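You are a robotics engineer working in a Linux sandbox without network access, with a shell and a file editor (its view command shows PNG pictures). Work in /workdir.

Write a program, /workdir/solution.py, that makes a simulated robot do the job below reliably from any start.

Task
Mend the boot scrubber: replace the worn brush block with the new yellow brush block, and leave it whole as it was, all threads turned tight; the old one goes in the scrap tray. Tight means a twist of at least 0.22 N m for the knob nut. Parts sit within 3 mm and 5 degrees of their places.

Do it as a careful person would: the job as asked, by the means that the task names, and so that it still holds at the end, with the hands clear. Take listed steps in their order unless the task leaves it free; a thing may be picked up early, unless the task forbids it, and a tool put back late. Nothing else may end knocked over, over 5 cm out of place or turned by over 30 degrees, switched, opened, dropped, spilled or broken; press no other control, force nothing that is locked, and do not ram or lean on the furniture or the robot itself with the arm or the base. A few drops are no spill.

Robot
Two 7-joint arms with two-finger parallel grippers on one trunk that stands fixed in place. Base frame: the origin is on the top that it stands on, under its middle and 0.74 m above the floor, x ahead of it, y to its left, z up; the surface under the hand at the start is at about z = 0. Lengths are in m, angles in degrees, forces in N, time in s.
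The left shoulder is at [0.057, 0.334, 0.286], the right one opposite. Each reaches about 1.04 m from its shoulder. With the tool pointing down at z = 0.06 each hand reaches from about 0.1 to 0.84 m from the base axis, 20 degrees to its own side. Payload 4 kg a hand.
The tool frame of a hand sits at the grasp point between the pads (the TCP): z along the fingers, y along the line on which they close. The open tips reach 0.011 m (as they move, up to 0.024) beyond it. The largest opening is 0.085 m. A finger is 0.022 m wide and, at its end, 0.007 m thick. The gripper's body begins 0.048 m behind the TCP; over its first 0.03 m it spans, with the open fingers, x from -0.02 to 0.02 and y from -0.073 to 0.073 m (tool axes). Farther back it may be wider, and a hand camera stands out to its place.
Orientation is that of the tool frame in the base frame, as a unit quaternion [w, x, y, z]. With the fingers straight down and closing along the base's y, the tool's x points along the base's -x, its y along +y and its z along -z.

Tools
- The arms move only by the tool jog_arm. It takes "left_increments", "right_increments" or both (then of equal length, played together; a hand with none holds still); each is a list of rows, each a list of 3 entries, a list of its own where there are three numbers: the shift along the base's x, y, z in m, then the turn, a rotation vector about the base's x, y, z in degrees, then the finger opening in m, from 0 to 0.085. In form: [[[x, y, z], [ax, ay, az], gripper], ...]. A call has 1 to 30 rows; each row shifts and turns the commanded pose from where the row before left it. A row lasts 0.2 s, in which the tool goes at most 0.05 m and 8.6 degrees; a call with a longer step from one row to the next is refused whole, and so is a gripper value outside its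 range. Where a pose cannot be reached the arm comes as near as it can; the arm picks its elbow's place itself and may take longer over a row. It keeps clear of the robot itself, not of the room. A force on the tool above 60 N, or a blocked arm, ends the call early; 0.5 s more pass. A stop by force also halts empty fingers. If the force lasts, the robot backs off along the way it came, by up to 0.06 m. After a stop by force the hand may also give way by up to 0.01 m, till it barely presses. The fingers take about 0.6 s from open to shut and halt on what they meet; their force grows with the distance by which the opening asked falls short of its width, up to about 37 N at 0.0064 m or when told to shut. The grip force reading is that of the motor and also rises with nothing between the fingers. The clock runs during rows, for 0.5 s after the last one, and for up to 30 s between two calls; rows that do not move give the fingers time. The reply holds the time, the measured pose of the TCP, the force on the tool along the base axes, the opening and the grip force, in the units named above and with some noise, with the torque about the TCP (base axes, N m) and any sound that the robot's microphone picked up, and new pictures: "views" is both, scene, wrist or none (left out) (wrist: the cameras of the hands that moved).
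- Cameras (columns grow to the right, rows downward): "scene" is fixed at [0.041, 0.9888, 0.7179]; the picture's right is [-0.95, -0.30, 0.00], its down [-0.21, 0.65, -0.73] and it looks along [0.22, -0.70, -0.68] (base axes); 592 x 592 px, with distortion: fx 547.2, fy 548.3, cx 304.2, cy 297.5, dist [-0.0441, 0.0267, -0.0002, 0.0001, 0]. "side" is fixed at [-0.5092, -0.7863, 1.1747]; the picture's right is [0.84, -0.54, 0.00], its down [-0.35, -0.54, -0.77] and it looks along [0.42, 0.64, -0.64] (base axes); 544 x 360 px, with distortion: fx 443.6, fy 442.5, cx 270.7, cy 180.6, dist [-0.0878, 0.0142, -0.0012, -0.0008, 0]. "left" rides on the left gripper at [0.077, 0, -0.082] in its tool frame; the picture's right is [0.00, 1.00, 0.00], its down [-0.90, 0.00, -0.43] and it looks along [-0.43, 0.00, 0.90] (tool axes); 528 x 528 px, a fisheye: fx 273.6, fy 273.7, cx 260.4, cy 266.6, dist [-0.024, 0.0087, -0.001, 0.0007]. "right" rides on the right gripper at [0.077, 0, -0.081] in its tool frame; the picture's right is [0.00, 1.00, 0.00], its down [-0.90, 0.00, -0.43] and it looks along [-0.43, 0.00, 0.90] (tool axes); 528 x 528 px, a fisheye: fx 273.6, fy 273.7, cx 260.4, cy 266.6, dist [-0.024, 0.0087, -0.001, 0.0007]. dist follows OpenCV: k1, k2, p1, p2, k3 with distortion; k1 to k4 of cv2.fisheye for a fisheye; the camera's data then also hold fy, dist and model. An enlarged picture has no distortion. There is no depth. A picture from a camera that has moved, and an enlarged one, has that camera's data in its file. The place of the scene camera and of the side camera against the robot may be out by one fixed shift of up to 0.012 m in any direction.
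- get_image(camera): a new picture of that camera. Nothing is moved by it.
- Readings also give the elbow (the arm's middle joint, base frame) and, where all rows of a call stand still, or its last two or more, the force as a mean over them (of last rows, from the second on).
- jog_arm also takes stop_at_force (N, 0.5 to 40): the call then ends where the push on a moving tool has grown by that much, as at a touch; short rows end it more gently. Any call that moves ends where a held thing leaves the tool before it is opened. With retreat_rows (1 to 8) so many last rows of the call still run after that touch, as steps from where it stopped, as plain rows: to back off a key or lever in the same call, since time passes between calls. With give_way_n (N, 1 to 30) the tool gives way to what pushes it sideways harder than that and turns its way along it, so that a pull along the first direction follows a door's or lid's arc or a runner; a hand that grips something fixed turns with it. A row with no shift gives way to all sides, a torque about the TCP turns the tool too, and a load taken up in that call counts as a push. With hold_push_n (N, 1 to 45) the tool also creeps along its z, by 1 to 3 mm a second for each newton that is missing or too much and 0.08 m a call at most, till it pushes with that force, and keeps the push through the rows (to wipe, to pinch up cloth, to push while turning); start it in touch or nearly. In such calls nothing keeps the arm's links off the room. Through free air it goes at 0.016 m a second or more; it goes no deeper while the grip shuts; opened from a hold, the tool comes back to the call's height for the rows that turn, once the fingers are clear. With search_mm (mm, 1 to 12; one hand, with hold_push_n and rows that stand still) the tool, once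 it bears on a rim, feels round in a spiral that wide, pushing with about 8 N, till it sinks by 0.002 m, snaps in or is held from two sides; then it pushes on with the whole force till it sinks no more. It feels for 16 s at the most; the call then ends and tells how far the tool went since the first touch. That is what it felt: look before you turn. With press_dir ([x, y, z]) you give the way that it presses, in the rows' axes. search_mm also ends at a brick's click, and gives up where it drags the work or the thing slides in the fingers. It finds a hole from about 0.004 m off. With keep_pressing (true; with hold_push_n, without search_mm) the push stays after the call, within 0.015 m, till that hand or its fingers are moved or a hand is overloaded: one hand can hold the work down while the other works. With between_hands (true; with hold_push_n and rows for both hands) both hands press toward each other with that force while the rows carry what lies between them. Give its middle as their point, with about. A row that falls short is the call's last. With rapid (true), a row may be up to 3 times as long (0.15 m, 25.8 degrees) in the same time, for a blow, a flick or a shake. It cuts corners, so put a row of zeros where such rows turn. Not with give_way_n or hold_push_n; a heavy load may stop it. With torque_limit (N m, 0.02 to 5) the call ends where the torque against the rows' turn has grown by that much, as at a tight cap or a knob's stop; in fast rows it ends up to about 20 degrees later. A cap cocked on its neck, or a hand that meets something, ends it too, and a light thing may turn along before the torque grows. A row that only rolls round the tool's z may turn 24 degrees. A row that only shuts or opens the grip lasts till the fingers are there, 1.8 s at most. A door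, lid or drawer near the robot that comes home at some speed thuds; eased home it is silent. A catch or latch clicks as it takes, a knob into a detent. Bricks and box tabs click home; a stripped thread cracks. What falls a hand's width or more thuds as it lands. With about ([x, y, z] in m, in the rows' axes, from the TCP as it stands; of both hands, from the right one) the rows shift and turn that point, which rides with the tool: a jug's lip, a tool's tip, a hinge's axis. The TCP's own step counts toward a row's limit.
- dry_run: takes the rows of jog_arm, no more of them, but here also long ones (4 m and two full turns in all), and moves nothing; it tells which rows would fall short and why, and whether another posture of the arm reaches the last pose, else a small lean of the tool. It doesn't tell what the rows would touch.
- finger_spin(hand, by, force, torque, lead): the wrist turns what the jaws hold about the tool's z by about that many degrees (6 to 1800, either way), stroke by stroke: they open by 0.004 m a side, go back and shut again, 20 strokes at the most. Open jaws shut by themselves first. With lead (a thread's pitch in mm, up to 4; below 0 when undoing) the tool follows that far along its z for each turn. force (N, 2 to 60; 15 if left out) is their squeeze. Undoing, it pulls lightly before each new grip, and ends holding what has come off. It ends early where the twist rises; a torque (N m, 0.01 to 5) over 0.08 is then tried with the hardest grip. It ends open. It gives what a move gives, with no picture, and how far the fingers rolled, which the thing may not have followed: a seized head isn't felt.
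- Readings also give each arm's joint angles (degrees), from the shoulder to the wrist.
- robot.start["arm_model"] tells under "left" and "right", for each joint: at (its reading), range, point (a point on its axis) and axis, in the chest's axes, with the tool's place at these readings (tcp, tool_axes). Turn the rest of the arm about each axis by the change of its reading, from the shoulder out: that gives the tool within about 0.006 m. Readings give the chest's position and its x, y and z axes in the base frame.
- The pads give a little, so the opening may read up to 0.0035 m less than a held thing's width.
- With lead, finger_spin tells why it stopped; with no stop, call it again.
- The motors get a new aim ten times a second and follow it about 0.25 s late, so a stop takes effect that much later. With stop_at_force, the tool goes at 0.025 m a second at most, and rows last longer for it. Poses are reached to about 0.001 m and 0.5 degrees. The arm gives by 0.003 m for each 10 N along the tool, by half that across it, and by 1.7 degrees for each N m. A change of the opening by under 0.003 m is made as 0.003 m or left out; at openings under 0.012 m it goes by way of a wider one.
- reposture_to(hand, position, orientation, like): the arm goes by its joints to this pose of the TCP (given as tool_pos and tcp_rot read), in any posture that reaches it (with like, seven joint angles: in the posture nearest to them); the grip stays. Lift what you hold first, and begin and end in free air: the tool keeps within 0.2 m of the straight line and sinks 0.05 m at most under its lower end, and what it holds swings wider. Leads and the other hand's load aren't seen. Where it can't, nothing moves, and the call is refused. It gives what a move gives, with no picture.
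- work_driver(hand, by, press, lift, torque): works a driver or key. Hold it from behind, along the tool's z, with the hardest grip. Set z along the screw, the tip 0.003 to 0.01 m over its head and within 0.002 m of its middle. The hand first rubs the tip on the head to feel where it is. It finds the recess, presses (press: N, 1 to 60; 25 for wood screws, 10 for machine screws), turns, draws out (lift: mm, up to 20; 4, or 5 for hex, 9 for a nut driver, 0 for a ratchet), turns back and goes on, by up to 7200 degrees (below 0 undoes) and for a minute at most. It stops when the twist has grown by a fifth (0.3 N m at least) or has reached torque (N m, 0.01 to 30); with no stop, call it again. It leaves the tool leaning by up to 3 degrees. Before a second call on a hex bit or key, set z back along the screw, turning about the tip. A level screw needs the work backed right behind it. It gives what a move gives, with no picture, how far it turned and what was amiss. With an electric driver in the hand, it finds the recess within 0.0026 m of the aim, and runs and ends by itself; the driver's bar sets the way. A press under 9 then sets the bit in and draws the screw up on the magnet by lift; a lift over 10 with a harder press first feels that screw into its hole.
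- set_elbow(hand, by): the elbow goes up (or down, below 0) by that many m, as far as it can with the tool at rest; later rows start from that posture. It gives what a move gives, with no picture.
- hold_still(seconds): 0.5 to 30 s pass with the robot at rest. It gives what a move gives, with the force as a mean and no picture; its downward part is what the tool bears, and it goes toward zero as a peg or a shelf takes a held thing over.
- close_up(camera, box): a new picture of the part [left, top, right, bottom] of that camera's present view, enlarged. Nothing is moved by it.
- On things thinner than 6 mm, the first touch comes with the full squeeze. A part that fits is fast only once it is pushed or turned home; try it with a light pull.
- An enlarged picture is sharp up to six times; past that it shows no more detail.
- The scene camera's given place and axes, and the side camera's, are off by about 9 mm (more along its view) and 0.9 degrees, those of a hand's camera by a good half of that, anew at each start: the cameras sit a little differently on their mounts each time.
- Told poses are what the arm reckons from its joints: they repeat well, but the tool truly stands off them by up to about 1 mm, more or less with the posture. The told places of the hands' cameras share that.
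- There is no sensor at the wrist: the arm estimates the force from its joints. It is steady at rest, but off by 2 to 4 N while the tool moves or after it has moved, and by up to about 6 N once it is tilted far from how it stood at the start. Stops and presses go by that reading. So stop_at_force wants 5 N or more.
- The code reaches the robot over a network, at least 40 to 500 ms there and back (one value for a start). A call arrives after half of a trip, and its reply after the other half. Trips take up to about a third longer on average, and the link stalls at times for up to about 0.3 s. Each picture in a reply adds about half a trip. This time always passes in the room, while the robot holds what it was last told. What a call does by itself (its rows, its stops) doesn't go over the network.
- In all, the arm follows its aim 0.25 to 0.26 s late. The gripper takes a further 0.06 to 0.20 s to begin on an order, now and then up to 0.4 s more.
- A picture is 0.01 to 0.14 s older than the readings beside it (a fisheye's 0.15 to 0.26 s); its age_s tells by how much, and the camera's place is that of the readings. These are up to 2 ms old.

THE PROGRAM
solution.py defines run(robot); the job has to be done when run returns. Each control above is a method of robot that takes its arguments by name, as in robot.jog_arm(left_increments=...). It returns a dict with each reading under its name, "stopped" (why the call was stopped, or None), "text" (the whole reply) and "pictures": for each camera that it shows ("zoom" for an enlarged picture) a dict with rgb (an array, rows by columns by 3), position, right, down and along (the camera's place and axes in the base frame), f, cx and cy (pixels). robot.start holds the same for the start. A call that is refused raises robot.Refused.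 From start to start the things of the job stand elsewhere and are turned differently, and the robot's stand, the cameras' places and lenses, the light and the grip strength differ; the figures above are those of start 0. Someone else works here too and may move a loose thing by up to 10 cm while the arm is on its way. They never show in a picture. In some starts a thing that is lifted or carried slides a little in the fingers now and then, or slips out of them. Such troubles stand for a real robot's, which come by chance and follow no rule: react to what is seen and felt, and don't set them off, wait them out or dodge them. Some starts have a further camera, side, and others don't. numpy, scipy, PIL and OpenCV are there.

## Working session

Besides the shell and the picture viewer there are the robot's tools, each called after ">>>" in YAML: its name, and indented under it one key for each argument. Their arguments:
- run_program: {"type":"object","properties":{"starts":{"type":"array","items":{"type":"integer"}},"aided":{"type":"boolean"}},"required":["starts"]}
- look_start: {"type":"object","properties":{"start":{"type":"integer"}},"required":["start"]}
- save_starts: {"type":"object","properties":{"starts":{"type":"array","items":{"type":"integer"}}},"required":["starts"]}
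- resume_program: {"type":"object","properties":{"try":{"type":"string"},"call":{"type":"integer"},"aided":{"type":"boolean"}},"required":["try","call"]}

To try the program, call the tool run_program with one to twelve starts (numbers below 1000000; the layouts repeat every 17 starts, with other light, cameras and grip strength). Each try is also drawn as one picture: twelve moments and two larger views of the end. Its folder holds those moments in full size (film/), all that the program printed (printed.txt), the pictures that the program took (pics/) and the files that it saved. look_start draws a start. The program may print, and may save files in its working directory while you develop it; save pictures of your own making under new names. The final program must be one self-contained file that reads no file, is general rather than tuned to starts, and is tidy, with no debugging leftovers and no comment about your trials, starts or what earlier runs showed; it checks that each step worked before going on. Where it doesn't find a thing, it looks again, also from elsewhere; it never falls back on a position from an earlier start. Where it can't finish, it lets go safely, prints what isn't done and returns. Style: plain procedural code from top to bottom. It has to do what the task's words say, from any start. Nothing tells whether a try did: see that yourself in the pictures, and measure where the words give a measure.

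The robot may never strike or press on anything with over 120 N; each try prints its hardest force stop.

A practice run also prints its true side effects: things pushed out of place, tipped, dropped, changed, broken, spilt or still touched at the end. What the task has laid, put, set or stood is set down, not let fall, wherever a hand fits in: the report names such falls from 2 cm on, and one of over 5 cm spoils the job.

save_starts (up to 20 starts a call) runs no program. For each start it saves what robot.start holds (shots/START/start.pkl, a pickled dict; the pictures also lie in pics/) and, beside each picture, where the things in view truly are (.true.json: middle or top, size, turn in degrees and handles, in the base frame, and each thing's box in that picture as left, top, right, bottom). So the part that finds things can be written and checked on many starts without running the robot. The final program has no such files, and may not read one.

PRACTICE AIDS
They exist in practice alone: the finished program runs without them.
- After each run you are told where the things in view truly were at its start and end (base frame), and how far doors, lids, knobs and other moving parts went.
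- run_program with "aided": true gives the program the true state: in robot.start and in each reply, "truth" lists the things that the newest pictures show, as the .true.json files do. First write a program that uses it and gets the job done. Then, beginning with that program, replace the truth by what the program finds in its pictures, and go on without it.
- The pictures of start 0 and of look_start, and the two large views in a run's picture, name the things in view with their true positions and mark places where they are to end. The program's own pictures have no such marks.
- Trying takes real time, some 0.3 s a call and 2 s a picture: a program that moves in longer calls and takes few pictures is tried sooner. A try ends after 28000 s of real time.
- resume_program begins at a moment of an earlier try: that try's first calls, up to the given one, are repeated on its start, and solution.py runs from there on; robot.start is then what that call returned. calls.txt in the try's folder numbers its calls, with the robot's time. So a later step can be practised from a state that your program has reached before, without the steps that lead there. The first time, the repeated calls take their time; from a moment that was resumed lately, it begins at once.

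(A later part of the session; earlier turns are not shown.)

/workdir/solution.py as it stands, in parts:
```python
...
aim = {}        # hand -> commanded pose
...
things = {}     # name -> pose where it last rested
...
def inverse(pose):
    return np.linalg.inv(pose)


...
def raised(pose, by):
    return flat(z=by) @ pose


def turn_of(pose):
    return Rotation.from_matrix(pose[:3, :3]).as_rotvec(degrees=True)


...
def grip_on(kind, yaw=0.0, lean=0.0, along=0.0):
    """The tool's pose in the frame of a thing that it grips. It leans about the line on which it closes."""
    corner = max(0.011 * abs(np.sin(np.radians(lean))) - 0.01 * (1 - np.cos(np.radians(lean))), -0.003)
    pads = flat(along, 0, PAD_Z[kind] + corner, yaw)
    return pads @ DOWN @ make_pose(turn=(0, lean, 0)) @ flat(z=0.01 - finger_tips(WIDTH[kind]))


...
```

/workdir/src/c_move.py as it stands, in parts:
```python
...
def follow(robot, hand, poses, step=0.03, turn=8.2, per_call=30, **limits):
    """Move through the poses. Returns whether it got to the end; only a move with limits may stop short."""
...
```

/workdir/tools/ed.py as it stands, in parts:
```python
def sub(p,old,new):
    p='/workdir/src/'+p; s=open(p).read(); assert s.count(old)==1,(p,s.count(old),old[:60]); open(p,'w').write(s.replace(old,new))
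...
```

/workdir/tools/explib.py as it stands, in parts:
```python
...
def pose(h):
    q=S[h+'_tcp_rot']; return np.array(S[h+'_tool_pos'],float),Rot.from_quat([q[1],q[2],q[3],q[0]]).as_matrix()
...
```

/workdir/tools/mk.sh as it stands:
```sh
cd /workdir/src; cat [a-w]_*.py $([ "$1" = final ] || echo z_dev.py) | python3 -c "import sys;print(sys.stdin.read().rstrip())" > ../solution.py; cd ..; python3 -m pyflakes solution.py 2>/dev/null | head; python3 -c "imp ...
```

```bash
cd /workdir && cat src/c_move.py src/d_see.py
```

```text
# ---------------------------------------------------------------- moving

def steps_through(start, poses, step, turn):
    """Shifts and turns, rounded as the robot rounds them, that lead through the poses; and where each one ends."""
    steps = []
    for pose in poses:
        size = max(np.linalg.norm(pose[:3, 3] - start[:3, 3]) / step, np.linalg.norm(turn_of(pose @ inverse(start))) / turn)
        for left in range(int(np.ceil(size - 0.02)), 0, -1):
            shift = np.round((pose[:3, 3] - start[:3, 3]) / left, 4)
            spin = np.round(turn_of(pose @ inverse(start)) / left, 1)
            start = make_pose(start[:3, 3] + shift, turn_of(make_pose(turn=spin) @ start))
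            steps.append((shift.tolist(), spin.tolist(), start))
    return steps


def is_empty(hand):
    return now[hand + "_grip_width"] < 0.003


def check_load(hand, width):
    """Tell from the opening, and from what it was, whether a hand still holds its load as it did."""
    name, grip = held[hand]
    if is_empty(hand):
        raise Trouble(f"the {name} has slipped")
    if KIND[name] == "block" and now[hand + "_grip_width"] < BRISTLES < width:
        held[hand] = (name, raised(grip, SIZE["block"][2] - PAD_Z["block"]))
        raise Trouble(f"the {name} hangs by its bristles")


def follow(robot, hand, poses, step=0.03, turn=8.2, per_call=30, **limits):
    """Move through the poses. Returns whether it got to the end; only a move with limits may stop short."""
    steps = steps_through(aim[hand], poses, step, turn)
    for first in range(0, len(steps), per_call):
        part, width = steps[first:first + per_call], now[hand + "_grip_width"]
        rows = [[shift, spin, float(jaws[hand])] for shift, spin, _ in part]
        now.update(robot.jog_arm(**{hand + "_increments": rows}, **limits))
        fell_short = "short by" in now["text"]
        aim[hand] = tool_pose(hand) if now["stopped"] or fell_short else part[-1][2]
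        if hand in held:
            check_load(hand, width)
        if fell_short or now["stopped"] and not limits:
            raise Trouble(f"the {hand} hand stopped: {now['stopped'] or 'out of reach'}")
        if now["stopped"]:
            return False
    return True


def set_jaws(robot, hand, opening):
    jaws[hand] = opening
    now.update(robot.jog_arm(**{hand + "_increments": [[[0, 0, 0], [0, 0, 0], float(opening)]]}))


def lookout(hand, bearing, radius):
    return state_pose(hand, [bearing * SIDE[hand], radius, HIGH, 0, 0, 0, 0])


def rest_pose(hand):
    return lookout(hand, *LOOKOUTS[0])


def is_resting(hand):
    return np.linalg.norm(aim[hand][:3, 3] - rest_pose(hand)[:3, 3]) < 0.02


def go(robot, hand, goal):
    """Rise, go round to a pose, and bring the aim, which stops leave unsure, nearer to what is measured."""
    poses = route(hand, goal)
    follow(robot, hand, poses[:1], step=0.02)
    follow(robot, hand, poses[1:], per_call=2 if hand in held else 30)    # A load is checked after each call.
    error = inverse(aim[hand]) @ tool_pose(hand)
    share = 0.4 if np.linalg.norm(error[:3, 3]) < 0.0025 else 1
    aim[hand] = aim[hand] @ make_pose(share * error[:3, 3], share * turn_of(error))


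def rest(robot, hand):
    if not is_resting(hand):
        go(robot, hand, rest_pose(hand))


def travel(robot, hand, goal):
    """Take one hand to a pose in free air, with the other one out of its way."""
    rest(robot, HANDS[1 - HANDS.index(hand)])
    go(robot, hand, goal)


def unfold(robot, hand):
    """Bring a raised arm to its rest with the elbow up and the wrist in the middle of its range."""
    pose = rest_pose(hand)
    _, upper, bend = arm_shape(hand, pose)
    joints = [-SIDE[hand] * arm_state(hand, pose)[0], upper, 0, 180 - upper - bend, 0, bend, 0]
    x, y, z, w = Rotation.from_matrix(pose[:3, :3]).as_quat().tolist()
    now.update(robot.reposture_to(hand=hand, position=pose[:3, 3].tolist(), orientation=[w, x, y, z],
                                  like=[float(angle) for angle in joints]))
    aim[hand] = tool_pose(hand) if now["stopped"] else pose


def feel(robot, hand, rise, step=0.003, force=9):
    """Go straight up or down till something holds the hand back. Returns whether it went the whole way."""
    end = raised(aim[hand], rise)
    while True:
        before = tool_pose(hand)[2, 3]
        if follow(robot, hand, [end], step=step, stop_at_force=force):
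            return True
        aim[hand] = raised(end, aim[hand][2, 3] - end[2, 3])
        if abs(aim[hand][2, 3] - before) < 0.0015:  # The arm's own friction stops it at times, but not twice in one place.
            return False


# ---------------------------------------------------------------- what the things look like

# Convex solids, each with its own colour and the one round it (None: any other).
# A solid without a colour only hides what lies behind it.
TUFTS = np.vstack([box((-0.067, 0.067), (-0.019, 0.019), (0.018,)), box((-0.068, 0.068), (-0.0205, 0.0205), (0.043,))])
WOOD = box((-0.09, 0.09), (-0.025, 0.025), (0, 0.018))
FIN = np.vstack([box((-0.073, 0.073), (-0.005, 0.005), (0, 0.02)), box((-0.0585, 0.0585), (-0.005, 0.005), (0.046,))])
MODEL = {
    "fingers": [("dark", None, np.vstack([box((-0.0104, 0.0088), (side * 0.0425, side * 0.0485), (0.0093,)),
                                          box((-0.0106, 0), (side * 0.0425,), (-0.028,))])) for side in (-1, 1)],
    "base": [("green", "bench", box((-0.15, 0.15), (-0.085, 0.085), (0, 0.007)))],
    "tray": [("tin", None, box((-0.12, 0.12), (-0.07, 0.07), (0, 0.035)))],
    "nut": [("red", None, drum(0.0163, (0.018, 0.032))), ("brass", None, drum(0.0105, (0, 0.018)))],
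    "frame": [(None, None, FIN)]
    + [("grey", None, box((end * 0.073, end * 0.089), (-0.066, 0.066), (0, 0.004))) for end in (-1, 1)]
    + [("grey", None, box((end * 0.089, end * 0.138), (-0.016, 0.016), (0, 0.004))) for end in (-1, 1)],
    "new block": [("tufts", None, TUFTS)],
    "worn block": [("brown", "ground", WOOD)],
    "block": [(None, None, TUFTS * [1.03, 1.1, 1]), ("wood", "cool", WOOD)],
}
KEPT = flat(0, -SEAT_Y, SEAT_Z)     # the block that stays, in the frame of the scrubber's base
MODEL["open base"] = moved(MODEL["block"], KEPT) + MODEL["base"]

# A loose nut may stand, stand on its head or lie on its side: its poses, from the point under its knob.
NUT_RESTS = [flat(), make_pose((0, 0, 0.032), (0, 180, 0))] + [
    flat(yaw=yaw) @ make_pose((-0.024, 0, 0.0133), (0, 81, 0)) for yaw in range(0, 360, 30)]
PIVOT = (0, 0, 0.024)   # the point of a thing at rest about which a fit turns it

# How far a fit may shift and turn a thing along and about its own axes; 0 holds one fixed.
FIXED = (0, 0, 0, 0, 0, 0)
LYING = (0.04, 0.04, 0.001, 0, 0, 20)
PERCHED = (0, 0, 0.03, 3, 3, 0)
TIPPED = (0, 0, 0, 20, 20, 0)
SLIDING = (0.01, 0.004, 0.004, 0, 5, 1)

# The share of an outline that has to meet an edge, for a thing at rest and for one in the fingers.
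AT_REST = {"base": 0.3, "tray": 0.5, "block": 0.25, "frame": 0.35, "nut": 0.35}
IN_HAND = {"block": 0.6, "frame": 0.55, "nut": 0.43}


# ---------------------------------------------------------------- pictures

def told_camera(picture):
    return np.vstack([np.transpose([picture[key] for key in ("right", "down", "along", "position")]), [0, 0, 0, 1]])


def make_view(hand, picture):
    return {"hand": hand, "tool": told_camera(picture) @ inverse(told_mount[hand]), "rgb": np.float32(picture["rgb"]),
            "focal": np.array([picture["f"], picture["fy"]]), "middle": np.array([picture["cx"], picture["cy"]]),
            "dist": np.array(picture["dist"]), "blind": finger_solids(now[hand + "_grip_width"])}


def look(robot, hand):
    return make_view(hand, robot.get_image(camera=hand)["pictures"][hand])


def with_blind(view, solids):
    """A copy of a view in which other solids, given in the tool's frame, hide parts of the picture."""
    return {"blind": solids, **{key: view[key] for key in ("hand", "tool", "rgb", "focal", "middle", "dist")}}


def camera_pose(view):
    return view["tool"] @ mount[view["hand"]]


def project(view, points, camera=None):
    """The pixels at which points show in a fisheye picture."""
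    local = apply(inverse(camera_pose(view) if camera is None else camera), points)
    radius = np.hypot(local[..., 0], local[..., 1]) + 1e-12
    angle = np.minimum(np.arctan2(radius, local[..., 2]), 1.5)
    bent = angle * (1 + sum(k * angle ** (2 * power) for power, k in enumerate(view["dist"], 1)))
    return local[..., :2] * (bent / radius)[..., None] * view["focal"] + view["middle"]


def sample(image, pixels):
    """The values of an image at a grid of pixels; 0 outside it."""
    return cv2.remap(np.float32(image), np.float32(pixels), None, cv2.INTER_LINEAR)


def finger_solids(opening):
    """Solids in the tool's frame that cover the fingers and their links."""
    half, tips, solids = opening / 2, finger_tips(opening), []
    for side in (-1, 1):
        pad = box((-0.013, 0.013), (side * (half - 0.001), side * (half + 0.010)), (tips - 0.04, tips + 0.001))
        link = box((-0.02, 0.02), (side * (half + 0.003), side * (half + 0.034)), (tips - 0.06, tips - 0.045))
        root = box((-0.022, 0.022), (side * half, side * 0.073), (-0.08, -0.055))
        solids += [np.vstack([pad, link]), np.vstack([link, root])]
    return solids


def clear_of_hand(view):
    """Which pixels lie in the fisheye's circle and are not hidden by the gripper."""
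    hidden = np.ones(view["rgb"].shape[:2], np.uint8)
    cv2.circle(hidden, np.int32(view["middle"]).tolist(), int(1.04 * view["focal"][0]), 0, -1)
    hidden[int(view["middle"][1] + 0.53 * view["focal"][1]):] = 1
    for solid in view["blind"]:
        cv2.fillConvexPoly(hidden, cv2.convexHull(np.int32(project(view, apply(view["tool"], solid)))), 1)
    return hidden == 0


def chroma(view):
    """Red and blue against green, and green itself, as logarithms."""
    levels = np.log(cv2.GaussianBlur(view["rgb"], (0, 0), 1.0) + 4)
    return levels[..., 0] - levels[..., 1], levels[..., 2] - levels[..., 1], levels[..., 1]


def learn_bench_colour(view):
    """All colours are judged against the commonest one on the bench between the two arms."""
    pixels = project(view, grid(np.arange(-0.1, 0.26, 0.003), np.arange(-0.26, 0.26, 0.003)))
    seen = sample(clear_of_hand(view), pixels) > 0.9
    tones = np.stack([sample(layer, pixels)[seen] for layer in chroma(view)], -1)
    centre = max(tones[::50], key=lambda tone: (np.abs(tones - tone) < [0.015, 0.02, 0.25]).all(1).sum())
    bench_colour[view["hand"]] = np.median(tones[(np.abs(tones - centre) < [0.03, 0.04, 0.3]).all(1)], 0)


def colour(view, name):
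    """The mask of the pixels that have a colour."""
    if name not in view:
        red, blue, light = (layer - bench for layer, bench in zip(chroma(view), bench_colour[view["hand"]]))
        green, clear = -red - 0.7 * blue, clear_of_hand(view)
        masks = {"bench": (np.abs(red) < 0.045) & (np.abs(blue) < 0.06) & (light > -0.9),
                 "green": (green > 0.06) & (red < -0.12) & (blue > -0.15) & (light < 0),
                 "red": (red > 0.28) & (blue > -0.15) & (light > -2.6),
                 "yellow": (blue < -0.35) & (red > -0.03) & (red < 0.27) & (light > -1.7),
                 "wood": (np.abs(red - 0.03) < 0.09) & (np.abs(blue + 0.1) < 0.18) & (light > -1.5),
                 "grey": (blue > 0.1) & (blue < 0.42) & (np.abs(green) < 0.06) & (light > -1.3),
                 "brass": (blue < -0.22) & (red > -0.03) & (red < 0.4) & (light > -2.4),
                 "brown": (red > -0.06) & (red < 0.28) & (blue > -0.3) & (blue < 0.13) & (light < -0.35),
                 "cool": red < -0.09, "dark": light < -0.45, "clear": True}
        masks["ground"] = cv2.medianBlur(np.uint8(masks["bench"] | masks["cool"]), 5) > 0
        masks["tin"] = cv2.medianBlur(np.uint8((blue > 0.13) & (blue < 0.5) & (np.abs(green) < 0.09)), 5) > 0
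        dull = (blue < -0.2) & (red > -0.06) & (red < 0.27) & (light < -0.3) & (light > -1.7)
        tufts = ndimage.binary_propagation(cv2.medianBlur(np.uint8(masks["yellow"]), 3), mask=dull)
        masks["tufts"] = cv2.morphologyEx(np.uint8(tufts), cv2.MORPH_CLOSE,
                                          cv2.getStructuringElement(cv2.MORPH_ELLIPSE, (17, 17))) > 0
        view.update({key: mask & clear for key, mask in masks.items()})
    return view[name]


def from_above(views, name, points):
    """For a grid of points, the share of the pictures in which each has a colour; steep looks count most."""
    total, weights = 0, 0
    for view in views:
        pixels, ray = project(view, points), camera_pose(view)[:3, 3] - points
        steepness = (ray[..., 2] / np.linalg.norm(ray, axis=-1)) ** 4
        total += steepness * sample(colour(view, name), pixels)
        weights += steepness * sample(colour(view, "clear"), pixels)
    return total / (weights + 1e-3)


# ---------------------------------------------------------------- fitting outlines

def outline(view, pose, solid):
    """Points on the silhouette of a convex solid: in its own frame, as pixels, and the outward normals there."""
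    rays = apply(pose, solid) - camera_pose(view)[:3, 3]
    ring = solid[cv2.convexHull(np.float32(rays[:, :2] / np.minimum(rays[:, 2:], -0.001)), returnPoints=False).ravel()]
    sides = np.roll(ring, -1, 0) - ring
    lengths = np.linalg.norm(sides, axis=1)
    marks = np.arange(0, lengths.sum() - 1e-6, 0.007 * np.linalg.norm(rays, axis=1).mean())
    on = np.searchsorted(np.cumsum(lengths), marks)
    tangents = sides[on] / lengths[on, None]
    points = ring[on] + tangents * (marks - (np.cumsum(lengths) - lengths)[on])[:, None]
    pixels = project(view, apply(pose, points))
    along = project(view, apply(pose, points + 1e-4 * tangents)) - pixels
    return points, pixels, along[:, ::-1] * [-1, 1] / (np.linalg.norm(along, axis=1, keepdims=True) + 1e-12)


def highest_first(model, pose):
    return sorted(model, key=lambda part: -apply(pose, part[2])[:, 2].mean())


def edges(view, pose, model, reach):
    """The picture's edges near a model's outline: model points, edge pixels, normals; and all normals in sight."""
    found, uncovered = [], np.uint8(colour(view, "clear"))
    steps = np.arange(-reach - 2.5, reach + 2.6, 0.5)
    for inside, outside, solid in highest_first(model, pose):
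        points, pixels, normals = outline(view, pose, solid)
        lines = pixels[:, None] + steps[:, None] * normals[:, None]
        clear = sample(uncovered, lines) > 0.5
        cv2.fillPoly(uncovered, [np.int32(pixels)], 0)
        if inside is None:
            continue
        within = sample(colour(view, inside), lines) > 0.5
        beyond = clear & (sample(colour(view, outside), lines) > 0.5 if outside else ~within)
        if inside in ("tufts", "tin"):  # Bristles and a thin rim have no single sharp edge.
            shades = sample(cv2.GaussianBlur(100.0 * colour(view, inside), (0, 0), 1.5), lines)[..., None]
        else:
            shades = sample(view["rgb"], lines)
        slope = np.linalg.norm(shades[:, 4:] - shades[:, :-4], axis=2)
        before, peak, after = slope[:, 2:-4], slope[:, 3:-3], slope[:, 4:-2]
        merit = peak * (within[:, :-10] & beyond[:, 10:] & (peak >= before) & (peak > after))
        best = np.arange(len(points)), (merit * (1 - 0.5 * np.abs(steps[5:-5]) / reach)).argmax(1)
        good = merit[best] > 6
        bend = np.minimum(before - 2 * peak + after, -1e-6)
        shift = steps[5:-5][best[1]] + 0.25 * ((before - after) / bend)[best]
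        found.append((points[good], (pixels + shift[:, None] * normals)[good], normals[good],
                      normals[clear[:, len(steps) // 2 + 5]]))
    return [np.vstack(part) for part in zip(*found)]


def softened(errors, scale):
    return np.sign(errors) * scale * np.sqrt(np.log1p((errors / scale) ** 2))


def fit(model, pose, views, freedom, mount_freedom=FIXED, reaches=(12, 8, 4, 2)):
    """Move a model till its outline lies on the pictures' edges.

    With mount_freedom the camera's mount is corrected as well. Returns the pose and the share of the
    outline in sight that met an edge, for the direction in which that share is least.
    """
    spread, values = np.array([*freedom, *mount_freedom], float), np.zeros(12)
    hand, free = views[0]["hand"], spread > 0
    first_pose, first_mount = pose, mount[hand]

    def unpack(scaled):
        values[free] = scaled * spread[free]
        return first_pose @ make_pose(values[:3], values[3:6]), make_pose(values[6:9], values[9:]) @ first_mount

    def misses(scaled):
        thing, camera = unpack(scaled)
        return np.concatenate([
            ((project(view, apply(thing, points), view["tool"] @ camera if view["hand"] == hand else None) - pixels)
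             * normals).sum(1) for view, (points, pixels, normals, _) in zip(views, matches)])

    scaled = np.zeros(free.sum())
    for reach in reaches:
        matches = [edges(view, pose, model, reach) for view in views]
        pull = 0.15 * np.sqrt(sum(len(match[0]) for match in matches) + 1)
        scaled = least_squares(lambda x: np.concatenate([softened(misses(x), reach / 4), pull * x]), scaled,
                               max_nfev=15).x
        pose, mount[hand] = unpack(scaled)
    met = np.vstack([match[2] for match in matches])[np.abs(misses(scaled)) < 1.5]
    in_sight = np.vstack([match[3] for match in matches])
    return pose, np.linalg.eigvals(inverse(in_sight.T @ in_sight + 2 * np.eye(2)) @ met.T @ met).real.min()


def explained(model, pose, view):
    """How many more pixels inside a model's silhouette have the right colour than a wrong one."""
    drawn = np.zeros(view["rgb"].shape[:2], np.uint8)
    parts = list(enumerate(highest_first(model, pose), 1))
    for number, (_, _, solid) in reversed(parts):
        cv2.fillPoly(drawn, [np.int32(16 * outline(view, pose, solid)[1])], number, shift=4)
    right = sum(colour(view, inside)[drawn == number].sum() for number, (inside, _, _) in parts)
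    return 2 * right - colour(view, "clear")[drawn > 0].sum()
```

```bash
cd /workdir && cat src/e_find.py
```

```text
# ---------------------------------------------------------------- finding things

def models_of(name):
    """The models by which a thing may show. A block's wood shows well, but only on the green plate."""
    keys = {"base": ("base", "open base"), "block": ("block", name)}.get(KIND[name], (KIND[name],))
    return [MODEL[key] for key in keys]


def only_for(name, view):
    """A view without the parts that the hand's load hides or in which a thing of the same colour shows."""
    hiding = []
    load, grip = held.get(view["hand"], (name, None))
    if load != name:
        hiding += [apply(inverse(grip), solid) for _, _, solid in MODEL[KIND[load]]]
    if KIND[name] == "block":
        kept = inverse(view["tool"]) @ things["base"] @ KEPT
        hiding += [apply(kept, TUFTS * [1.1, 1.3, 1.05]), apply(kept, WOOD * [1.03, 1.1, 1])]
    if name in NUTS:
        other = things[NUTS[1 - NUTS.index(name)]]
        hiding.append(apply(inverse(view["tool"]) @ other, drum(0.021, (0, 0.034))))
    return with_blind(view, view["blind"] + hiding) if hiding else view


def note(name, pose):
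    """Keep a thing's new pose. What is on the scrubber moves with it; a nut that stands has no yaw."""
    if name == "base":
        for part in fitted:
            things[part] = pose @ inverse(things["base"]) @ things[part]
    if name in NUTS and abs(tilt_of(pose) - 90) > 60:
        pose = make_pose(pose[:3, 3], (0, 180 * (tilt_of(pose) > 90), 0))
    things[name] = pose


def lowest(kind, pose):
    return min(solid[:, 2].min() for _, _, solid in moved(MODEL[kind], pose))


def rests(name, guess):
    """The poses in which a thing may lie about a guessed one: a loose nut may have fallen over."""
    if name not in NUTS or name in fitted:
        return [guess]
    ground = flat(*apply(guess, PIVOT)[:2], lowest("nut", guess) * lies_over("base", guess[:3, 3], 0.02))
    return [guess] + [ground @ rest for rest in NUT_RESTS]


def track(name, view, guesses=()):
    """Measure a thing that lies about as it did, or as one of some guesses. Returns whether it showed there."""
    kind, guesses, view, best = KIND[name], guesses or [things[name]], only_for(name, view), -np.inf
    perched = kind in WIDTH and name not in fitted and lies_over("base", guesses[0][:3, 3], 0.02)
    for guess, model in itertools.product(guesses, models_of(name)):
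        middle = flat(*apply(guess, PIVOT))
        attitude = inverse(middle) @ guess
        freedom = np.dot([1, perched, tilt_of(guess) > 30], [LYING, PERCHED, TIPPED])
        pose, share = fit(moved(model, attitude), middle, [view], freedom)
        merit = explained(model, pose @ attitude, view) if len(guesses) > 1 else share
        if share > AT_REST[kind] and merit > best:
            pose, best = level(pose, (pose if perched else middle)[2, 3]) @ attitude, 1.03 * merit
            note(name, raised(pose, max(0, -lowest(kind, pose))))
    return best > -np.inf


def likely_poses(model, views, region):
    """The places in a region of the map at which a model's colour has its shape, the likeliest first."""
    shade = next(inside for inside, _, _ in model if inside)
    solids = [solid for inside, _, solid in model if inside == shade]
    half = int(np.abs(np.vstack(solids)).max() * 1.2 / CELL) + 6
    window = tuple(slice(max(0, span.min() - half), span.max() + half) for span in np.nonzero(region))
    xs, ys = MAP_X[window[0]], MAP_Y[window[1]]
    seen = from_above(views, shade, grid(xs, ys, np.vstack(solids)[:, 2].mean()))
    yaws, scores = np.arange(0, 180, 3), []
    for yaw in yaws:
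        shape = np.zeros((2 * half + 1, 2 * half + 1), np.float32)
        for solid in solids:
            corners = np.int32(16 * (apply(flat(yaw=yaw), solid)[:, 1::-1] / CELL + half))
            cv2.fillConvexPoly(shape, cv2.convexHull(corners), 1, shift=4)
        rim = cv2.dilate(shape, np.ones((11, 11))) - cv2.dilate(shape, np.ones((3, 3)))
        scores.append(cv2.filter2D(seen, -1, shape / shape.sum() - 0.7 * rim / rim.sum()))
    best, poses = np.max(scores, 0) * region[window], []
    while best.max() > 0.1 and len(poses) < 3:
        row, column = np.unravel_index(best.argmax(), best.shape)
        poses.append(flat(xs[row], ys[column], 0, yaws[np.argmax([score[row, column] for score in scores])]))
        best[np.hypot(*np.meshgrid(ys - ys[column], xs - xs[row])) < 0.04] = 0
    return poses


def search(name, views, radius=2.0):
    """Look for a thing on the bench, within a radius of where it was. Returns whether it showed."""
    was = things.get(name, flat())
    near = np.linalg.norm(grid(MAP_X, MAP_Y)[..., :2] - was[:2, 3], axis=2) < radius
    region = near & room["bench"] & (room["to tall"] >= min(CELL, room["to tall"].max()))
    model = MODEL.get(name) or MODEL[KIND[name]]
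    for guess in likely_poses(model, [only_for(name, view) for view in views], region) if region.any() else ():
        guess = guess @ flat(yaw=180 * differ(guess, was, np.inf, 90))
        nearest = sorted(views, key=lambda view: apart(camera_pose(view), guess))[:2]
        if any(track(name, view, rests(name, guess)) for view in nearest):
            fitted.discard(name)
            return True
    return False


def shows(name, view, radius):
    """Whether a thing shows where it was, or within a radius of there."""
    if name in fitted and not shows("base", view, radius):
        return False
    return track(name, view, rests(name, things[name])) or search(name, [view], radius)


def see_load(view):
    """Measure how a hand's load sits in the fingers, in which it may have slid. Returns whether it showed."""
    name, grip = held[view["hand"]]
    kind, view = KIND[name], only_for(name, view)
    pads, best = flat(z=finger_tips(WIDTH[kind]) - 0.01), IN_HAND[kind]
    pitches = (0,) if kind == "nut" else (0, -8, 8, -20, 20)    # A knob's outline fits at any pitch that hides its sleeve.
    for pitch, x, z in itertools.product(pitches, (0, -0.007, 0.007, -0.014, 0.014), (0, 0.007, 0.014, 0.02)):
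        guess = view["tool"] @ pads @ make_pose((x, 0, z), (0, pitch, 0)) @ inverse(grip @ pads)
        pose, share = fit(MODEL[kind], guess, [view], SLIDING)
        if share > best and not differ(guess, pose, np.inf, 7):
            best, held[view["hand"]] = share + 0.03, (name, inverse(pose) @ view["tool"])
            if share > IN_HAND[kind] + 0.1:
                break
    return best > IN_HAND[kind]


def find(robot, hand, name):
    """Find a thing from where the hand is, or else, empty-handed, from high up. Returns whether the hand stayed."""
    if shows(name, look(robot, hand), 0.16):
        return True
    if aim[hand][2, 3] < 0.12:
        follow(robot, hand, [overhead(hand, raised(aim[hand], -0.03))])
        if shows(name, look(robot, hand), 0.16):
            return True
    if hand in held:
        set_aside(robot, hand)
    places = [(one, lookout(one, *place)) for one in HANDS for place in LOOKOUTS + MORE_LOOKOUTS]
    places.sort(key=lambda place: apart(place[1], things[name]) + 0.15 * (place[0] != hand))
    for number, (one, pose) in enumerate(places[:10]):
        travel(robot, one, pose)
        if shows(name, look(robot, one), 0.2 + 0.1 * number):
            return False
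    raise Trouble(f"the {name} is not to be seen")


def calibrate(views):
    """Measure where a hand's camera sits from the tips of the open fingers."""
    upright = [dict(with_blind(view, []), tool=DOWN) for view in views]
    if fit(MODEL["fingers"], DOWN, upright, FIXED, (0.025, 0.025, 0.025, 0, 0, 3), (24, 14, 8, 4, 2))[1] < 0.1:
        raise Trouble(f"the {views[0]['hand']} camera does not show its fingers")


def map_bench(views):
    """Mark where the bench is bare in any picture, and the outline of its top."""
    points = grid(MAP_X, MAP_Y)
    bare = np.any([sample(colour(view, "bench"), project(view, points)) > 0.5 for view in views], 0)
    patches, _ = ndimage.label(ndimage.binary_opening(bare, iterations=2))
    sizes = np.bincount(patches.ravel())
    sizes[0] = 0
    near_main = ndimage.binary_dilation(patches == sizes.argmax(), iterations=int(0.2 / CELL))
    room["bare"] = np.isin(patches, [n for n in np.unique(patches[near_main]) if sizes[n] * CELL ** 2 > 0.004])
    outline_cells = cv2.convexHull(np.argwhere(room["bare"])[:, ::-1].astype(np.int32))
    room["bench"] = cv2.fillConvexPoly(np.zeros(bare.shape, np.uint8), outline_cells, 1) > 0


def map_strangers(views):
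    """Map the distances from what does not belong to the job. What is pale among it counts as tall."""
    points = grid(MAP_X, MAP_Y)
    ours = low_gap(points.reshape(-1, 3)).reshape(points.shape[:2]) < 0.008
    foreign = ndimage.binary_opening(~room["bare"] & ~ours, iterations=3, border_value=1)
    feet = [np.hypot(*(points[..., :2] - foot[:2]).T).T < 0.08 for foot in (*shoulder.values(), (0, 0))]
    standing = foreign & room["bench"] & ~np.any(feet, 0)
    pale = standing & (from_above(views, "grey", points) > 0.3)
    tall = ndimage.binary_opening(ndimage.binary_closing(pale, iterations=4), iterations=8)
    tall = ndimage.binary_dilation(tall, iterations=8, mask=standing)
    room["to foreign"] = ndimage.distance_transform_edt(~foreign) * CELL
    room["to tall"] = ndimage.distance_transform_edt(~tall) * CELL


def read_bench(views):
    """Find the things of the job in pictures from above. Returns whether all of them showed."""
    map_bench(views)
    if not search("base", views):
        return False
    for hand in HANDS:
        own = [view for view in views if view["hand"] == hand]
        fit(MODEL["base"], things["base"], own, LYING, (0, 0, 0, 2, 2, 0))
        calibrate(own)
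    seat = grid(np.linspace(-0.05, 0.05, 20), np.linspace(-0.012, 0.012, 8), 0.036)
    yellow = [from_above(views, "tufts", apply(pose, seat)).mean()
              for pose in (place_of("worn block"), things["base"] @ KEPT)]
    if yellow[0] > yellow[1]:
        things["base"] = things["base"] @ flat(yaw=180)
    return abs(yellow[0] - yellow[1]) > 0.3 and search("tray", views) and search("new block", views)


def survey(robot):
    """Look the bench over with both hands' cameras."""
    views = []
    for places in (LOOKOUTS, MORE_LOOKOUTS):
        for hand in HANDS:
            for place in places:
                travel(robot, hand, lookout(hand, *place))
                views.append(look(robot, hand))
            learn_bench_colour(views[-1])
            calibrate(views[-len(places):])
        if read_bench(views):
            fitted.update([*NUTS, "frame", "worn block"])
            for name in fitted:
                note(name, place_of(name))
            map_strangers(views)
            return
    raise Trouble("the scrubber, the tray and the new block are not all to be seen")
```

```bash
cd /workdir && cat src/f_job.py
```

```text
# ---------------------------------------------------------------- taking and putting

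def come_over(robot, hand, name, pose):
    """Go to a pose above a thing, and see that the thing is still as it was planned for."""
    planned = things[name]
    travel(robot, hand, pose)
    if not find(robot, hand, name) or differ(planned, things[name], 0.015, 20):
        raise Trouble(f"the {name} is not where it was")


def reach_round(robot, hand, name, grip):
    """Bring the open fingers round a thing, with a look from high up and one from close by."""
    kind = KIND[name]
    jaws[hand] = WIDE
    come_over(robot, hand, name, overhead(hand, things[name] @ grip))
    jaws[hand], seen, clear = OPENING[kind], things[name], SIZE[kind][2] - PAD_Z[kind] + 0.018
    if column_strain(hand, seen @ grip, clear) == np.inf:
        raise Trouble(f"there is no room for the hand at the {name}")
    follow(robot, hand, [raised(seen @ grip, clear + 0.006)])
    view = look(robot, hand)
    if not (track(name, view) or name in fitted and track("base", view)) or differ(seen, things[name], 0.007, 8):
        raise Trouble(f"the {name} has moved")
    follow(robot, hand, [raised(things[name] @ grip, clear)])
    if not feel(robot, hand, -clear, step=0.004):
        follow(robot, hand, [raised(aim[hand], 0.003)])
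    if tool_pose(hand)[2, 3] - (things[name] @ grip)[2, 3] > 0.011:
        raise Trouble(f"the fingers do not get round the {name}")


def shut_on(robot, hand, name):
    set_jaws(robot, hand, 0)
    if abs(now[hand + "_grip_width"] - WIDTH[KIND[name]] + 0.001) > 0.0042:
        raise Trouble(f"the fingers have no hold of the {name}")


def lift(robot, hand, name):
    """Lift what the fingers have shut on clear of its guides."""
    grip = inverse(things[name]) @ tool_pose(hand)
    held[hand] = (name, flat(yaw=-closing_yaw(grip)) @ grip if name in NUTS else grip)
    if not feel(robot, hand, 0.022, step=0.005, force=14):
        feel(robot, hand, -0.022)
        del held[hand]
        raise Trouble(f"the {name} is caught")
    fitted.discard(name)


def take(robot, name, goals=()):
    """Take a thing up. Returns the hand that holds it."""
    hand, lean, grip = way_to_take(name, goals)
    tried.append((hand, lean))
    reach_round(robot, hand, name, grip)
    shut_on(robot, hand, name)
    lift(robot, hand, name)
    return hand


def load_pose(hand):
    return tool_pose(hand) @ inverse(held[hand][1])


def touch_down(robot, hand, z):
    """Lower the load till it bears. Returns how far above a height its underside then is."""
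    feel(robot, hand, z - load_pose(hand)[2, 3] - 0.014, step=0.0025)
    return load_pose(hand)[2, 3] - z


def sinks_in(robot, hand, z):
    """Lower the load into its guides; if it bears on their rim, feel round for the way in. Returns whether it is in."""
    slack = min(0.006, 0.55 * MOUTH[KIND[held[hand][0]]])
    if touch_down(robot, hand, z) > slack:
        now.update(robot.jog_arm(**{hand + "_increments": [[[0, 0, 0], [0, 0, 0], 0.0]] * 5},
                                 hold_push_n=8, search_mm=4, press_dir=[0, 0, -1]))
        aim[hand] = tool_pose(hand)
    return load_pose(hand)[2, 3] - z <= slack


def release(robot, hand, z):
    """Open the fingers round the load, which rests at a height, go up and see where it lies."""
    name = held[hand][0]
    note(name, level(load_pose(hand), z))
    del held[hand]
    set_jaws(robot, hand, OPENING[KIND[name]])
    above = overhead(hand, aim[hand])
    follow(robot, hand, [raised(aim[hand], 0.055)], step=0.012)
    jaws[hand] = WIDE
    follow(robot, hand, [above])
    find(robot, hand, name)


def set_aside(robot, hand, for_both=False):
    """Set the load down on a bare part of the bench, as nearly upright as the hand can lean."""
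    name, grip = held[hand]
    ways = [grip]
    if tilt_of(grip @ DOWN) > MOST_LEAN + 2:    # It may fall back on its side, so leave room to lean the other way.
        ways = [grip_on(KIND[name], closing_yaw(grip), np.copysign(MOST_LEAN, side * grip[2, 0])) for side in (1, -1)]
        held[hand] = (name, ways[0])
    spot = free_spot(name, hand, ways, for_both)
    travel(robot, hand, raised(spot @ ways[0], 0.028))
    if KIND[name] != "block" and see_load(look(robot, hand)) and strain(hand, spot @ held[hand][1]) < np.inf:
        follow(robot, hand, [raised(spot @ held[hand][1], 0.02)], step=0.005)
    touch_down(robot, hand, 0)
    release(robot, hand, 0)


def bring(robot, name, onto, places):
    """Carry a thing over one of some places, given in another's frame; by way of the bench if one grip will not do.

    Returns the hand and the place.
    """
    hand = take(robot, name, [things[onto] @ place for place in places])
    poses = [things[onto] @ place @ held[hand][1] for place in places]
    strains = [column_strain(hand, pose, HOVER[KIND[name]]) for pose in poses]
    if min(strains) == np.inf or tilt_of(things[name]) > 30:
        set_aside(robot, hand, for_both=True)
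        raise Trouble(f"the {name} needs another grip")
    best = int(np.argmin(strains))
    come_over(robot, hand, onto, raised(poses[best], HOVER[KIND[name]]))
    return hand, places[best]


def steer(robot, hand, place):
    """Bring the load down to just over its guides, measuring it and the scrubber in the same pictures."""
    name = held[hand][0]
    for height in (0.024, 0.015, 0.009, 0.004):
        view = look(robot, hand)
        track("base", view)
        if not see_load(view) and height < 0.01:
            raise Trouble(f"the {name} does not show clearly in the fingers")
        if strain(hand, things["base"] @ place @ held[hand][1]) == np.inf:
            raise Trouble(f"the {name} sits askew in the fingers")
        target = raised(things["base"] @ place @ held[hand][1], MOUTH[KIND[name]] + height)
        follow(robot, hand, [target @ inverse(view["tool"]) @ aim[hand]], step=0.004, turn=3)


def fit_on(robot, name):
    """Put a part in its place on the scrubber; a nut on the start of its thread."""
    kind = KIND[name]
    own = inverse(things["base"]) @ raised(place_of(name), THREAD * (kind == "nut"))
    turns = range(0, 360, {"block": 180, "frame": 360, "nut": 30}[kind])
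    hand, place = bring(robot, name, "base", [own @ flat(yaw=turn) for turn in turns])
    for _ in range(3):
        steer(robot, hand, place)
        if sinks_in(robot, hand, place[2, 3]):
            break
        feel(robot, hand, 0.03, step=0.005, force=14)
    else:
        raise Trouble(f"the {name} does not go into its place")
    fitted.add(name)
    release(robot, hand, place[2, 3])
    if differ(things[name], things["base"] @ place, 0.003, 360 if kind == "nut" else 3):
        raise Trouble(f"the {name} does not sit in its place")


# ---------------------------------------------------------------- turning nuts

def stroke_yaw(sweep):
    hand, _, low, high = sweep
    return wrap(yaw_of(aim[hand]) - (low + high) / 2) + (low + high) / 2


def swing(robot, name, sweep, to, turn=20, push=0.0, **limits):
    """Turn the hand about a nut to a yaw; if it grips the nut, it follows the thread. Returns how far it turned."""
    hand, lean = sweep[:2]
    yaw, lead, turn = stroke_yaw(sweep), LEAD * (jaws[hand] == 0), min(turn, 8) if lean else turn
    angles = np.linspace(0, to - yaw, int(np.ceil(abs(to - yaw) / turn)) + 1)
    follow(robot, hand, [raised(things[name], lead * angle - push) @ grip_on("nut", yaw + angle, lean) for angle in angles],
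           turn=turn + 0.1, **limits)
    turned = stroke_yaw(sweep) - yaw
    things[name] = level(things[name], np.clip(things[name][2, 3] + lead * turned, NUT_Z, NUT_Z + THREAD))
    return abs(turned)


def reach_nut(robot, name):
    """Bring open fingers round a nut on its stud. Returns the sweep in which they will turn it."""
    sweep = hand, lean, low, high = sector(name)
    reach_round(robot, hand, name, grip_on("nut", (low + high) / 2, lean))
    if apart(things[name], place_of(name)) > 0.005:
        fitted.discard(name)
        raise Trouble(f"the {name} is not on its stud")
    return sweep


def regrip(robot, name, sweep, yaw):
    """Open the fingers, centre them on the nut anew, and grip it at a yaw."""
    hand = sweep[0]
    if jaws[hand] == 0:
        set_jaws(robot, hand, OPENING["nut"])
    if not track(name, look(robot, hand)):
        raise Trouble(f"the {name} is not between the fingers")
    swing(robot, name, sweep, yaw)
    shut_on(robot, hand, name)


def leave_nut(robot, hand):
    set_jaws(robot, hand, OPENING["nut"])
    follow(robot, hand, [raised(aim[hand], 0.04)], step=0.012)


def comes_off(robot, hand):
    """Try a gripped nut with a light pull."""
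    before, height = aim[hand], tool_pose(hand)[2, 3]
    follow(robot, hand, [raised(before, 0.004)], step=0.002)
    rise = tool_pose(hand)[2, 3] - height
    follow(robot, hand, [before], step=0.002)
    return rise > 0.0026


def unscrew(robot, name):
    """Undo a nut and lift it off its stud. Returns the hand that holds it."""
    sweep = hand, _, low, high = reach_nut(robot, name)
    for _ in range(int(2 * THREAD / LEAD / (high - low))):
        regrip(robot, name, sweep, low)
        swing(robot, name, sweep, high, torque_limit=0.9)
        if things[name][2, 3] > NUT_Z + THREAD - 0.0001 and comes_off(robot, hand):
            lift(robot, hand, name)
            return hand
    raise Trouble(f"the {name} does not come off")


def run_down(robot, name, sweep):
    """Turn a nut down till it is just short of the frame, and see that its thread has taken."""
    hand, _, low, high = sweep
    for _ in range(int(2 * THREAD / LEAD / (high - low))):
        left = (things[name][2, 3] - NUT_Z) / LEAD - 20
        if left < 10:
            break
        regrip(robot, name, sweep, high)
        swing(robot, name, sweep, max(low, high - left), push=0.0025 * (left > 1700), torque_limit=0.5)
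    if jaws[hand] == 0 and comes_off(robot, hand):
        things[name] = level(things[name], NUT_Z + THREAD)
        raise Trouble(f"the thread of the {name} has not taken")


def turn_tight(robot, name, sweep):
    """Turn a nut slowly till the twist rises, then in small steps till it stays high."""
    hand, _, low, high = sweep
    turned = 0
    while turned < 1080:
        regrip(robot, name, sweep, high)
        turned += swing(robot, name, sweep, low, turn=5, torque_limit=0.35)
        twists = []
        while len(twists) < 12 and stroke_yaw(sweep) > low:
            turned += swing(robot, name, sweep, stroke_yaw(sweep) - 3)
            twists.append(now[hand + "_torque"][2])
            if sum(twists[-3:]) >= 3 * TIGHT:
                return
    raise Trouble(f"the {name} does not get tight")


# ---------------------------------------------------------------- the job

def take_off(robot, name):
    set_aside(robot, unscrew(robot, name) if name in NUTS and name in fitted else take(robot, name))


def scrap(robot, name):
    hand, _ = bring(robot, name, "tray", [flat(z=TRAY_FLOOR, yaw=turn) for turn in (0, 180)])
    if touch_down(robot, hand, TRAY_FLOOR) > 0.022:
        raise Trouble(f"the {name} does not reach the tray's floor")
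    release(robot, hand, TRAY_FLOOR)
    if not lies_over("tray", apply(things[name], WOOD)):
        raise Trouble(f"the {name} is not in the tray")


def screw_on(robot, name):
    """Screw a nut on loosely. One that is tight while the other is far off would lever the frame up."""
    if name not in fitted or apart(things[name], place_of(name)) > 0.003:
        fit_on(robot, name)
    sweep = reach_nut(robot, name)
    run_down(robot, name, sweep)
    leave_nut(robot, sweep[0])


def tighten(robot, name):
    sweep = reach_nut(robot, name)
    turn_tight(robot, name, sweep)
    leave_nut(robot, sweep[0])


def let_go(robot, hand):
    """Empty a hand safely: set its load down on the bench, or open it where it is; then raise it."""
    if hand in held:
        set_jaws(robot, hand, 0)
        if is_empty(hand):
            del held[hand]
        else:
            fitted.discard(held[hand][0])
            feel(robot, hand, 0.02, step=0.005, force=14)
            set_aside(robot, hand)
    if jaws[hand] == 0:
        set_jaws(robot, hand, min(WIDE, now[hand + "_grip_width"] + 0.013))
    follow(robot, hand, [raised(aim[hand], max(0.0, 0.09 - aim[hand][2, 3]))], step=0.012)


def stand_back(robot):
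    for hand in HANDS:
        let_go(robot, hand)
    for hand in HANDS:
        if not is_resting(hand):
            rest(robot, hand)
            unfold(robot, hand)


def put_down_here(robot):
    """Lower any load straight down till it bears, and leave it there."""
    for hand in list(held):
        touch_down(robot, hand, 0)
        del held[hand]
        let_go(robot, hand)


JOB = [("take off the", take_off, "first nut"), ("take off the", take_off, "second nut"),
       ("take off the", take_off, "frame"), ("scrap the", scrap, "worn block"),
       ("fit the", fit_on, "new block"), ("fit the", fit_on, "frame"),
       ("screw on the", screw_on, "second nut"), ("screw on the", screw_on, "first nut"),
       ("tighten the", tighten, "first nut"), ("tighten the", tighten, "second nut"),
       ("check the", tighten, "first nut")]


def attempt(robot, step, *details):
    """Do a step, starting it afresh with empty hands where it goes wrong. Returns whether it worked."""
    tried.clear()
    for number in range(ATTEMPTS):
        try:
            if number:
                stand_back(robot)
            step(robot, *details)
            return True
        except (Trouble, robot.Refused) as trouble:
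            print(f"At {now['time_s']:.0f} s: {trouble}.")
    return False


def run(robot):
    now.update(robot.start)
    room["to tall"] = np.zeros((len(MAP_X), len(MAP_Y)))
    for hand in HANDS:
        aim[hand], jaws[hand] = tool_pose(hand), WIDE
        shoulder[hand] = np.array([*now["arm_model"][hand]["point"][0][:2], 0]) + now["chest position"]
        told_mount[hand] = mount[hand] = inverse(tool_pose(hand)) @ told_camera(now["pictures"][hand])
    for hand in HANDS:
        follow(robot, hand, [raised(aim[hand], max(0.0, HIGH - aim[hand][2, 3]))])
        unfold(robot, hand)
    left = list(JOB)
    if attempt(robot, survey):
        while left and attempt(robot, *left[0][1:]):
            left.pop(0)
    if not attempt(robot, stand_back):
        attempt(robot, put_down_here)
    print("Not done: " + "; ".join(f"{words} {name}" for words, _, name in left) if left else "The scrubber is mended.")
```

```bash
cd /workdir && bash tools/mk.sh final && python3 -m pyflakes solution.py 2>&1 | head; awk 'length>120{print FILENAME": "FNR": "length}' solution.py; python3 - <<'E'
import ast,re
s=open('solution.py').read(); t=ast.parse(s)
names=[]
for n in t.body:
    if isinstance(n,(ast.FunctionDef,ast.ClassDef)): names.append(n.name)
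    elif isinstance(n,ast.Assign):
        for x in ast.walk(n.targets[0]):
            if isinstance(x,ast.Name): names.append(x.id)
for n in names:
    if len(re.findall(r'\b'+n+r'\b',s))<2: print('unused',n)
for f in ast.walk(t):
    if isinstance(f,ast.FunctionDef):
        st={x.id for x in ast.walk(f) if isinstance(x,ast.Name) and isinstance(x.ctx,ast.Store)}|{a.arg for a in f.args.args}
        ld={x.id for x in ast.walk(f) if isinstance(x,ast.Name) and isinstance(x.ctx,ast.Load)}
        if st-ld-{'_'}: print(f.name, st-ld-{'_'})
E
grep -n -i "truth\|open(\|pickle\|trial\|debug" solution.py; cp -r src src_018; cp solution.py solution_final_018.py
```

```text
1329 solution.py
python3.13: No module named pyflakes
solution.py: 350: 122
solution.py: 420: 124
solution.py: 518: 123
solution.py: 880: 123
solution.py: 1145: 124
unused run
```

```bash
cd /workdir && for n in 350 420 518 880 1145; do sed -n ${n}p solution.py; done; cat tools/ed.py | head -30
```

```text
    """The hand, lean and grip that best take a thing where it lies, if possible such that they reach one of the goals."""
        size = max(np.linalg.norm(pose[:3, 3] - start[:3, 3]) / step, np.linalg.norm(turn_of(pose @ inverse(start))) / turn)
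        if abs(aim[hand][2, 3] - before) < 0.0015:  # The arm's own friction stops it at times, but not twice in one place.
    pitches = (0,) if kind == "nut" else (0, -8, 8, -20, 20)    # A knob's outline fits at any pitch that hides its sleeve.
    follow(robot, hand, [raised(things[name], lead * angle - push) @ grip_on("nut", yaw + angle, lean) for angle in angles],
def sub(p,old,new):
    p='/workdir/src/'+p; s=open(p).read(); assert s.count(old)==1,(p,s.count(old),old[:60]); open(p,'w').write(s.replace(old,new))
def func(p,name,new):
    "replace (or delete) a top-level function"
    import re
    p='/workdir/src/'+p; s=open(p).read()
    m=re.search(r'^def %s\(.*?\n\n\n(?=\S|\Z)'%name,s,re.S|re.M); assert m,name
    open(p,'w').write(s[:m.start()]+(new.strip('\n')+'\n\n\n' if new else '')+s[m.end():])
```

```bash
cd /workdir/tools && python3 - <<'E'
from ed import sub
sub('b_plan.py','''"""The hand, lean and grip that best take a thing where it lies, if possible such that they reach one of the goals."""''','''"""The hand, lean and grip that best take a thing where it lies, and if possible reach one of the goals too."""''')
sub('c_move.py','''        size = max(np.linalg.norm(pose[:3, 3] - start[:3, 3]) / step, np.linalg.norm(turn_of(pose @ inverse(start))) / turn)
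''','''        size = max(np.linalg.norm(pose[:3, 3] - start[:3, 3]) / step,
                   np.linalg.norm(turn_of(pose @ inverse(start))) / turn)
''')
sub('c_move.py','''        if abs(aim[hand][2, 3] - before) < 0.0015:  # The arm's own friction stops it at times, but not twice in one place.
''','''        if abs(aim[hand][2, 3] - before) < 0.0015:  # The arm's own friction may stop it, but not twice in one place.
''')
sub('e_find.py','''    pitches = (0,) if kind == "nut" else (0, -8, 8, -20, 20)    # A knob's outline fits at any pitch that hides its sleeve.
''','''    pitches = (0,) if kind == "nut" else (0, -8, 8, -20, 20)    # A knob fits at any pitch that hides its sleeve.
''')
sub('f_job.py','''    follow(robot, hand, [raised(things[name], lead * angle - push) @ grip_on("nut", yaw + angle, lean) for angle in angles],
           turn=turn + 0.1, **limits)
''','''    poses = [raised(things[name], lead * angle - push) @ grip_on("nut", yaw + angle, lean) for angle in angles]
    follow(robot, hand, poses, turn=turn + 0.1, **limits)
''')
E
cd /workdir && bash tools/mk.sh final && awk 'length>120' solution.py; python3 -c "import solution" && echo ok; sed -n 1,40p src/z_dev.py
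```

```text
1330 solution.py
ok
LOG={'label':'','calls':[]}
_run=run
#FAULTS
BASES=[[0.254, 0.218], [0.361, 0.063], [0.292, 0.323], [0.259, 0.257], [0.308, -0.101], [0.452, 0.074], [0.188, 0.032], [0.192, -0.09], [0.184, -0.064], [0.368, 0.143], [0.214, -0.097], [0.256, 0.32], [0.431, 0.115], [0.403, 0.169], [0.211, 0.129], [0.236, 0.276], [0.231, -0.023]]
N1,N2,FR,WB,NB='first nut','second nut','frame','worn block','new block'
FAULTS={1:{(WB,False):(1,'b')},2:{(NB,False):(1,'b')},7:{(WB,False):(1,'b'),(NB,False):(1,'b')},6:{(N1,False):(1,0.004)},14:{(N2,False):(1,0.003)}}
ARMED={}
def _faulty(robot,f,n,k):
    h=next((h for h in held if h+'_increments' in k),None)
    if ARMED.get('off')=='b' and h:
        ARMED.clear(); print('DROP to bristles',held[h][0])
        f(**{h+'_increments':[[[0,0,0],[0,0,0],0.06]]}); f(**{h+'_increments':[[[0,0,0],[0,0,0],0.0]]})
    if 'rows' in ARMED and h:
        rows=k[h+'_increments']
        if len(rows)>=ARMED['rows']:
            m=ARMED.pop('rows'); off=ARMED.pop('off',0)
            f(**{h+'_increments':rows[:m]+[[[off,off/2,0],[0,0,0],0.0]]*3})
            print('DROP',held[h][0])
            f(**{h+'_increments':[[[0,0,0],[0,0,0],0.07]]})
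            f(**{h+'_increments':[[[0,0,0.03],[0,0,0],0.07]]})
            r=dict(f(**{h+'_increments':[[[0,0,0],[0,0,0],0.0]]})); r['stopped']='dropped'
            return r
        ARMED['rows']-=len(rows)
    return f(**k)
def _inject(robot):
    b=[t for t in robot.start.get('truth') or [] if t['name']=='clamp frame']
    if not b or 'BASES' not in globals(): return
    lay=int(np.argmin([np.hypot(*(np.array(p)-b[0]['centre'][:2])) for p in BASES])); F=FAULTS.get(lay,{}); count={}
    print('layout',lay,F)
    _lift,_steer,_aside=lift,steer,set_aside
    def lift_(robot,hand,name):
        _lift(robot,hand,name); key=(name,'new block' in fitted)
        if key in F: ARMED['rows'],ARMED['off']=F.pop(key)
    def steer_(robot,hand,place):
        _steer(robot,hand,place); key=(held[hand][0],'bias')
        if key in F: print('BIAS'); follow(robot,hand,[flat(*F.pop(key))@aim[hand]],step=0.002)
    def aside_(robot,hand,for_both=False):
        name=held[hand][0]; n=F.pop((name,'tip'),0)
        if not n: return _aside(robot,hand,for_both)
        held[hand]=(name,grip_on('nut',0,0)); _aside(robot,hand)
```

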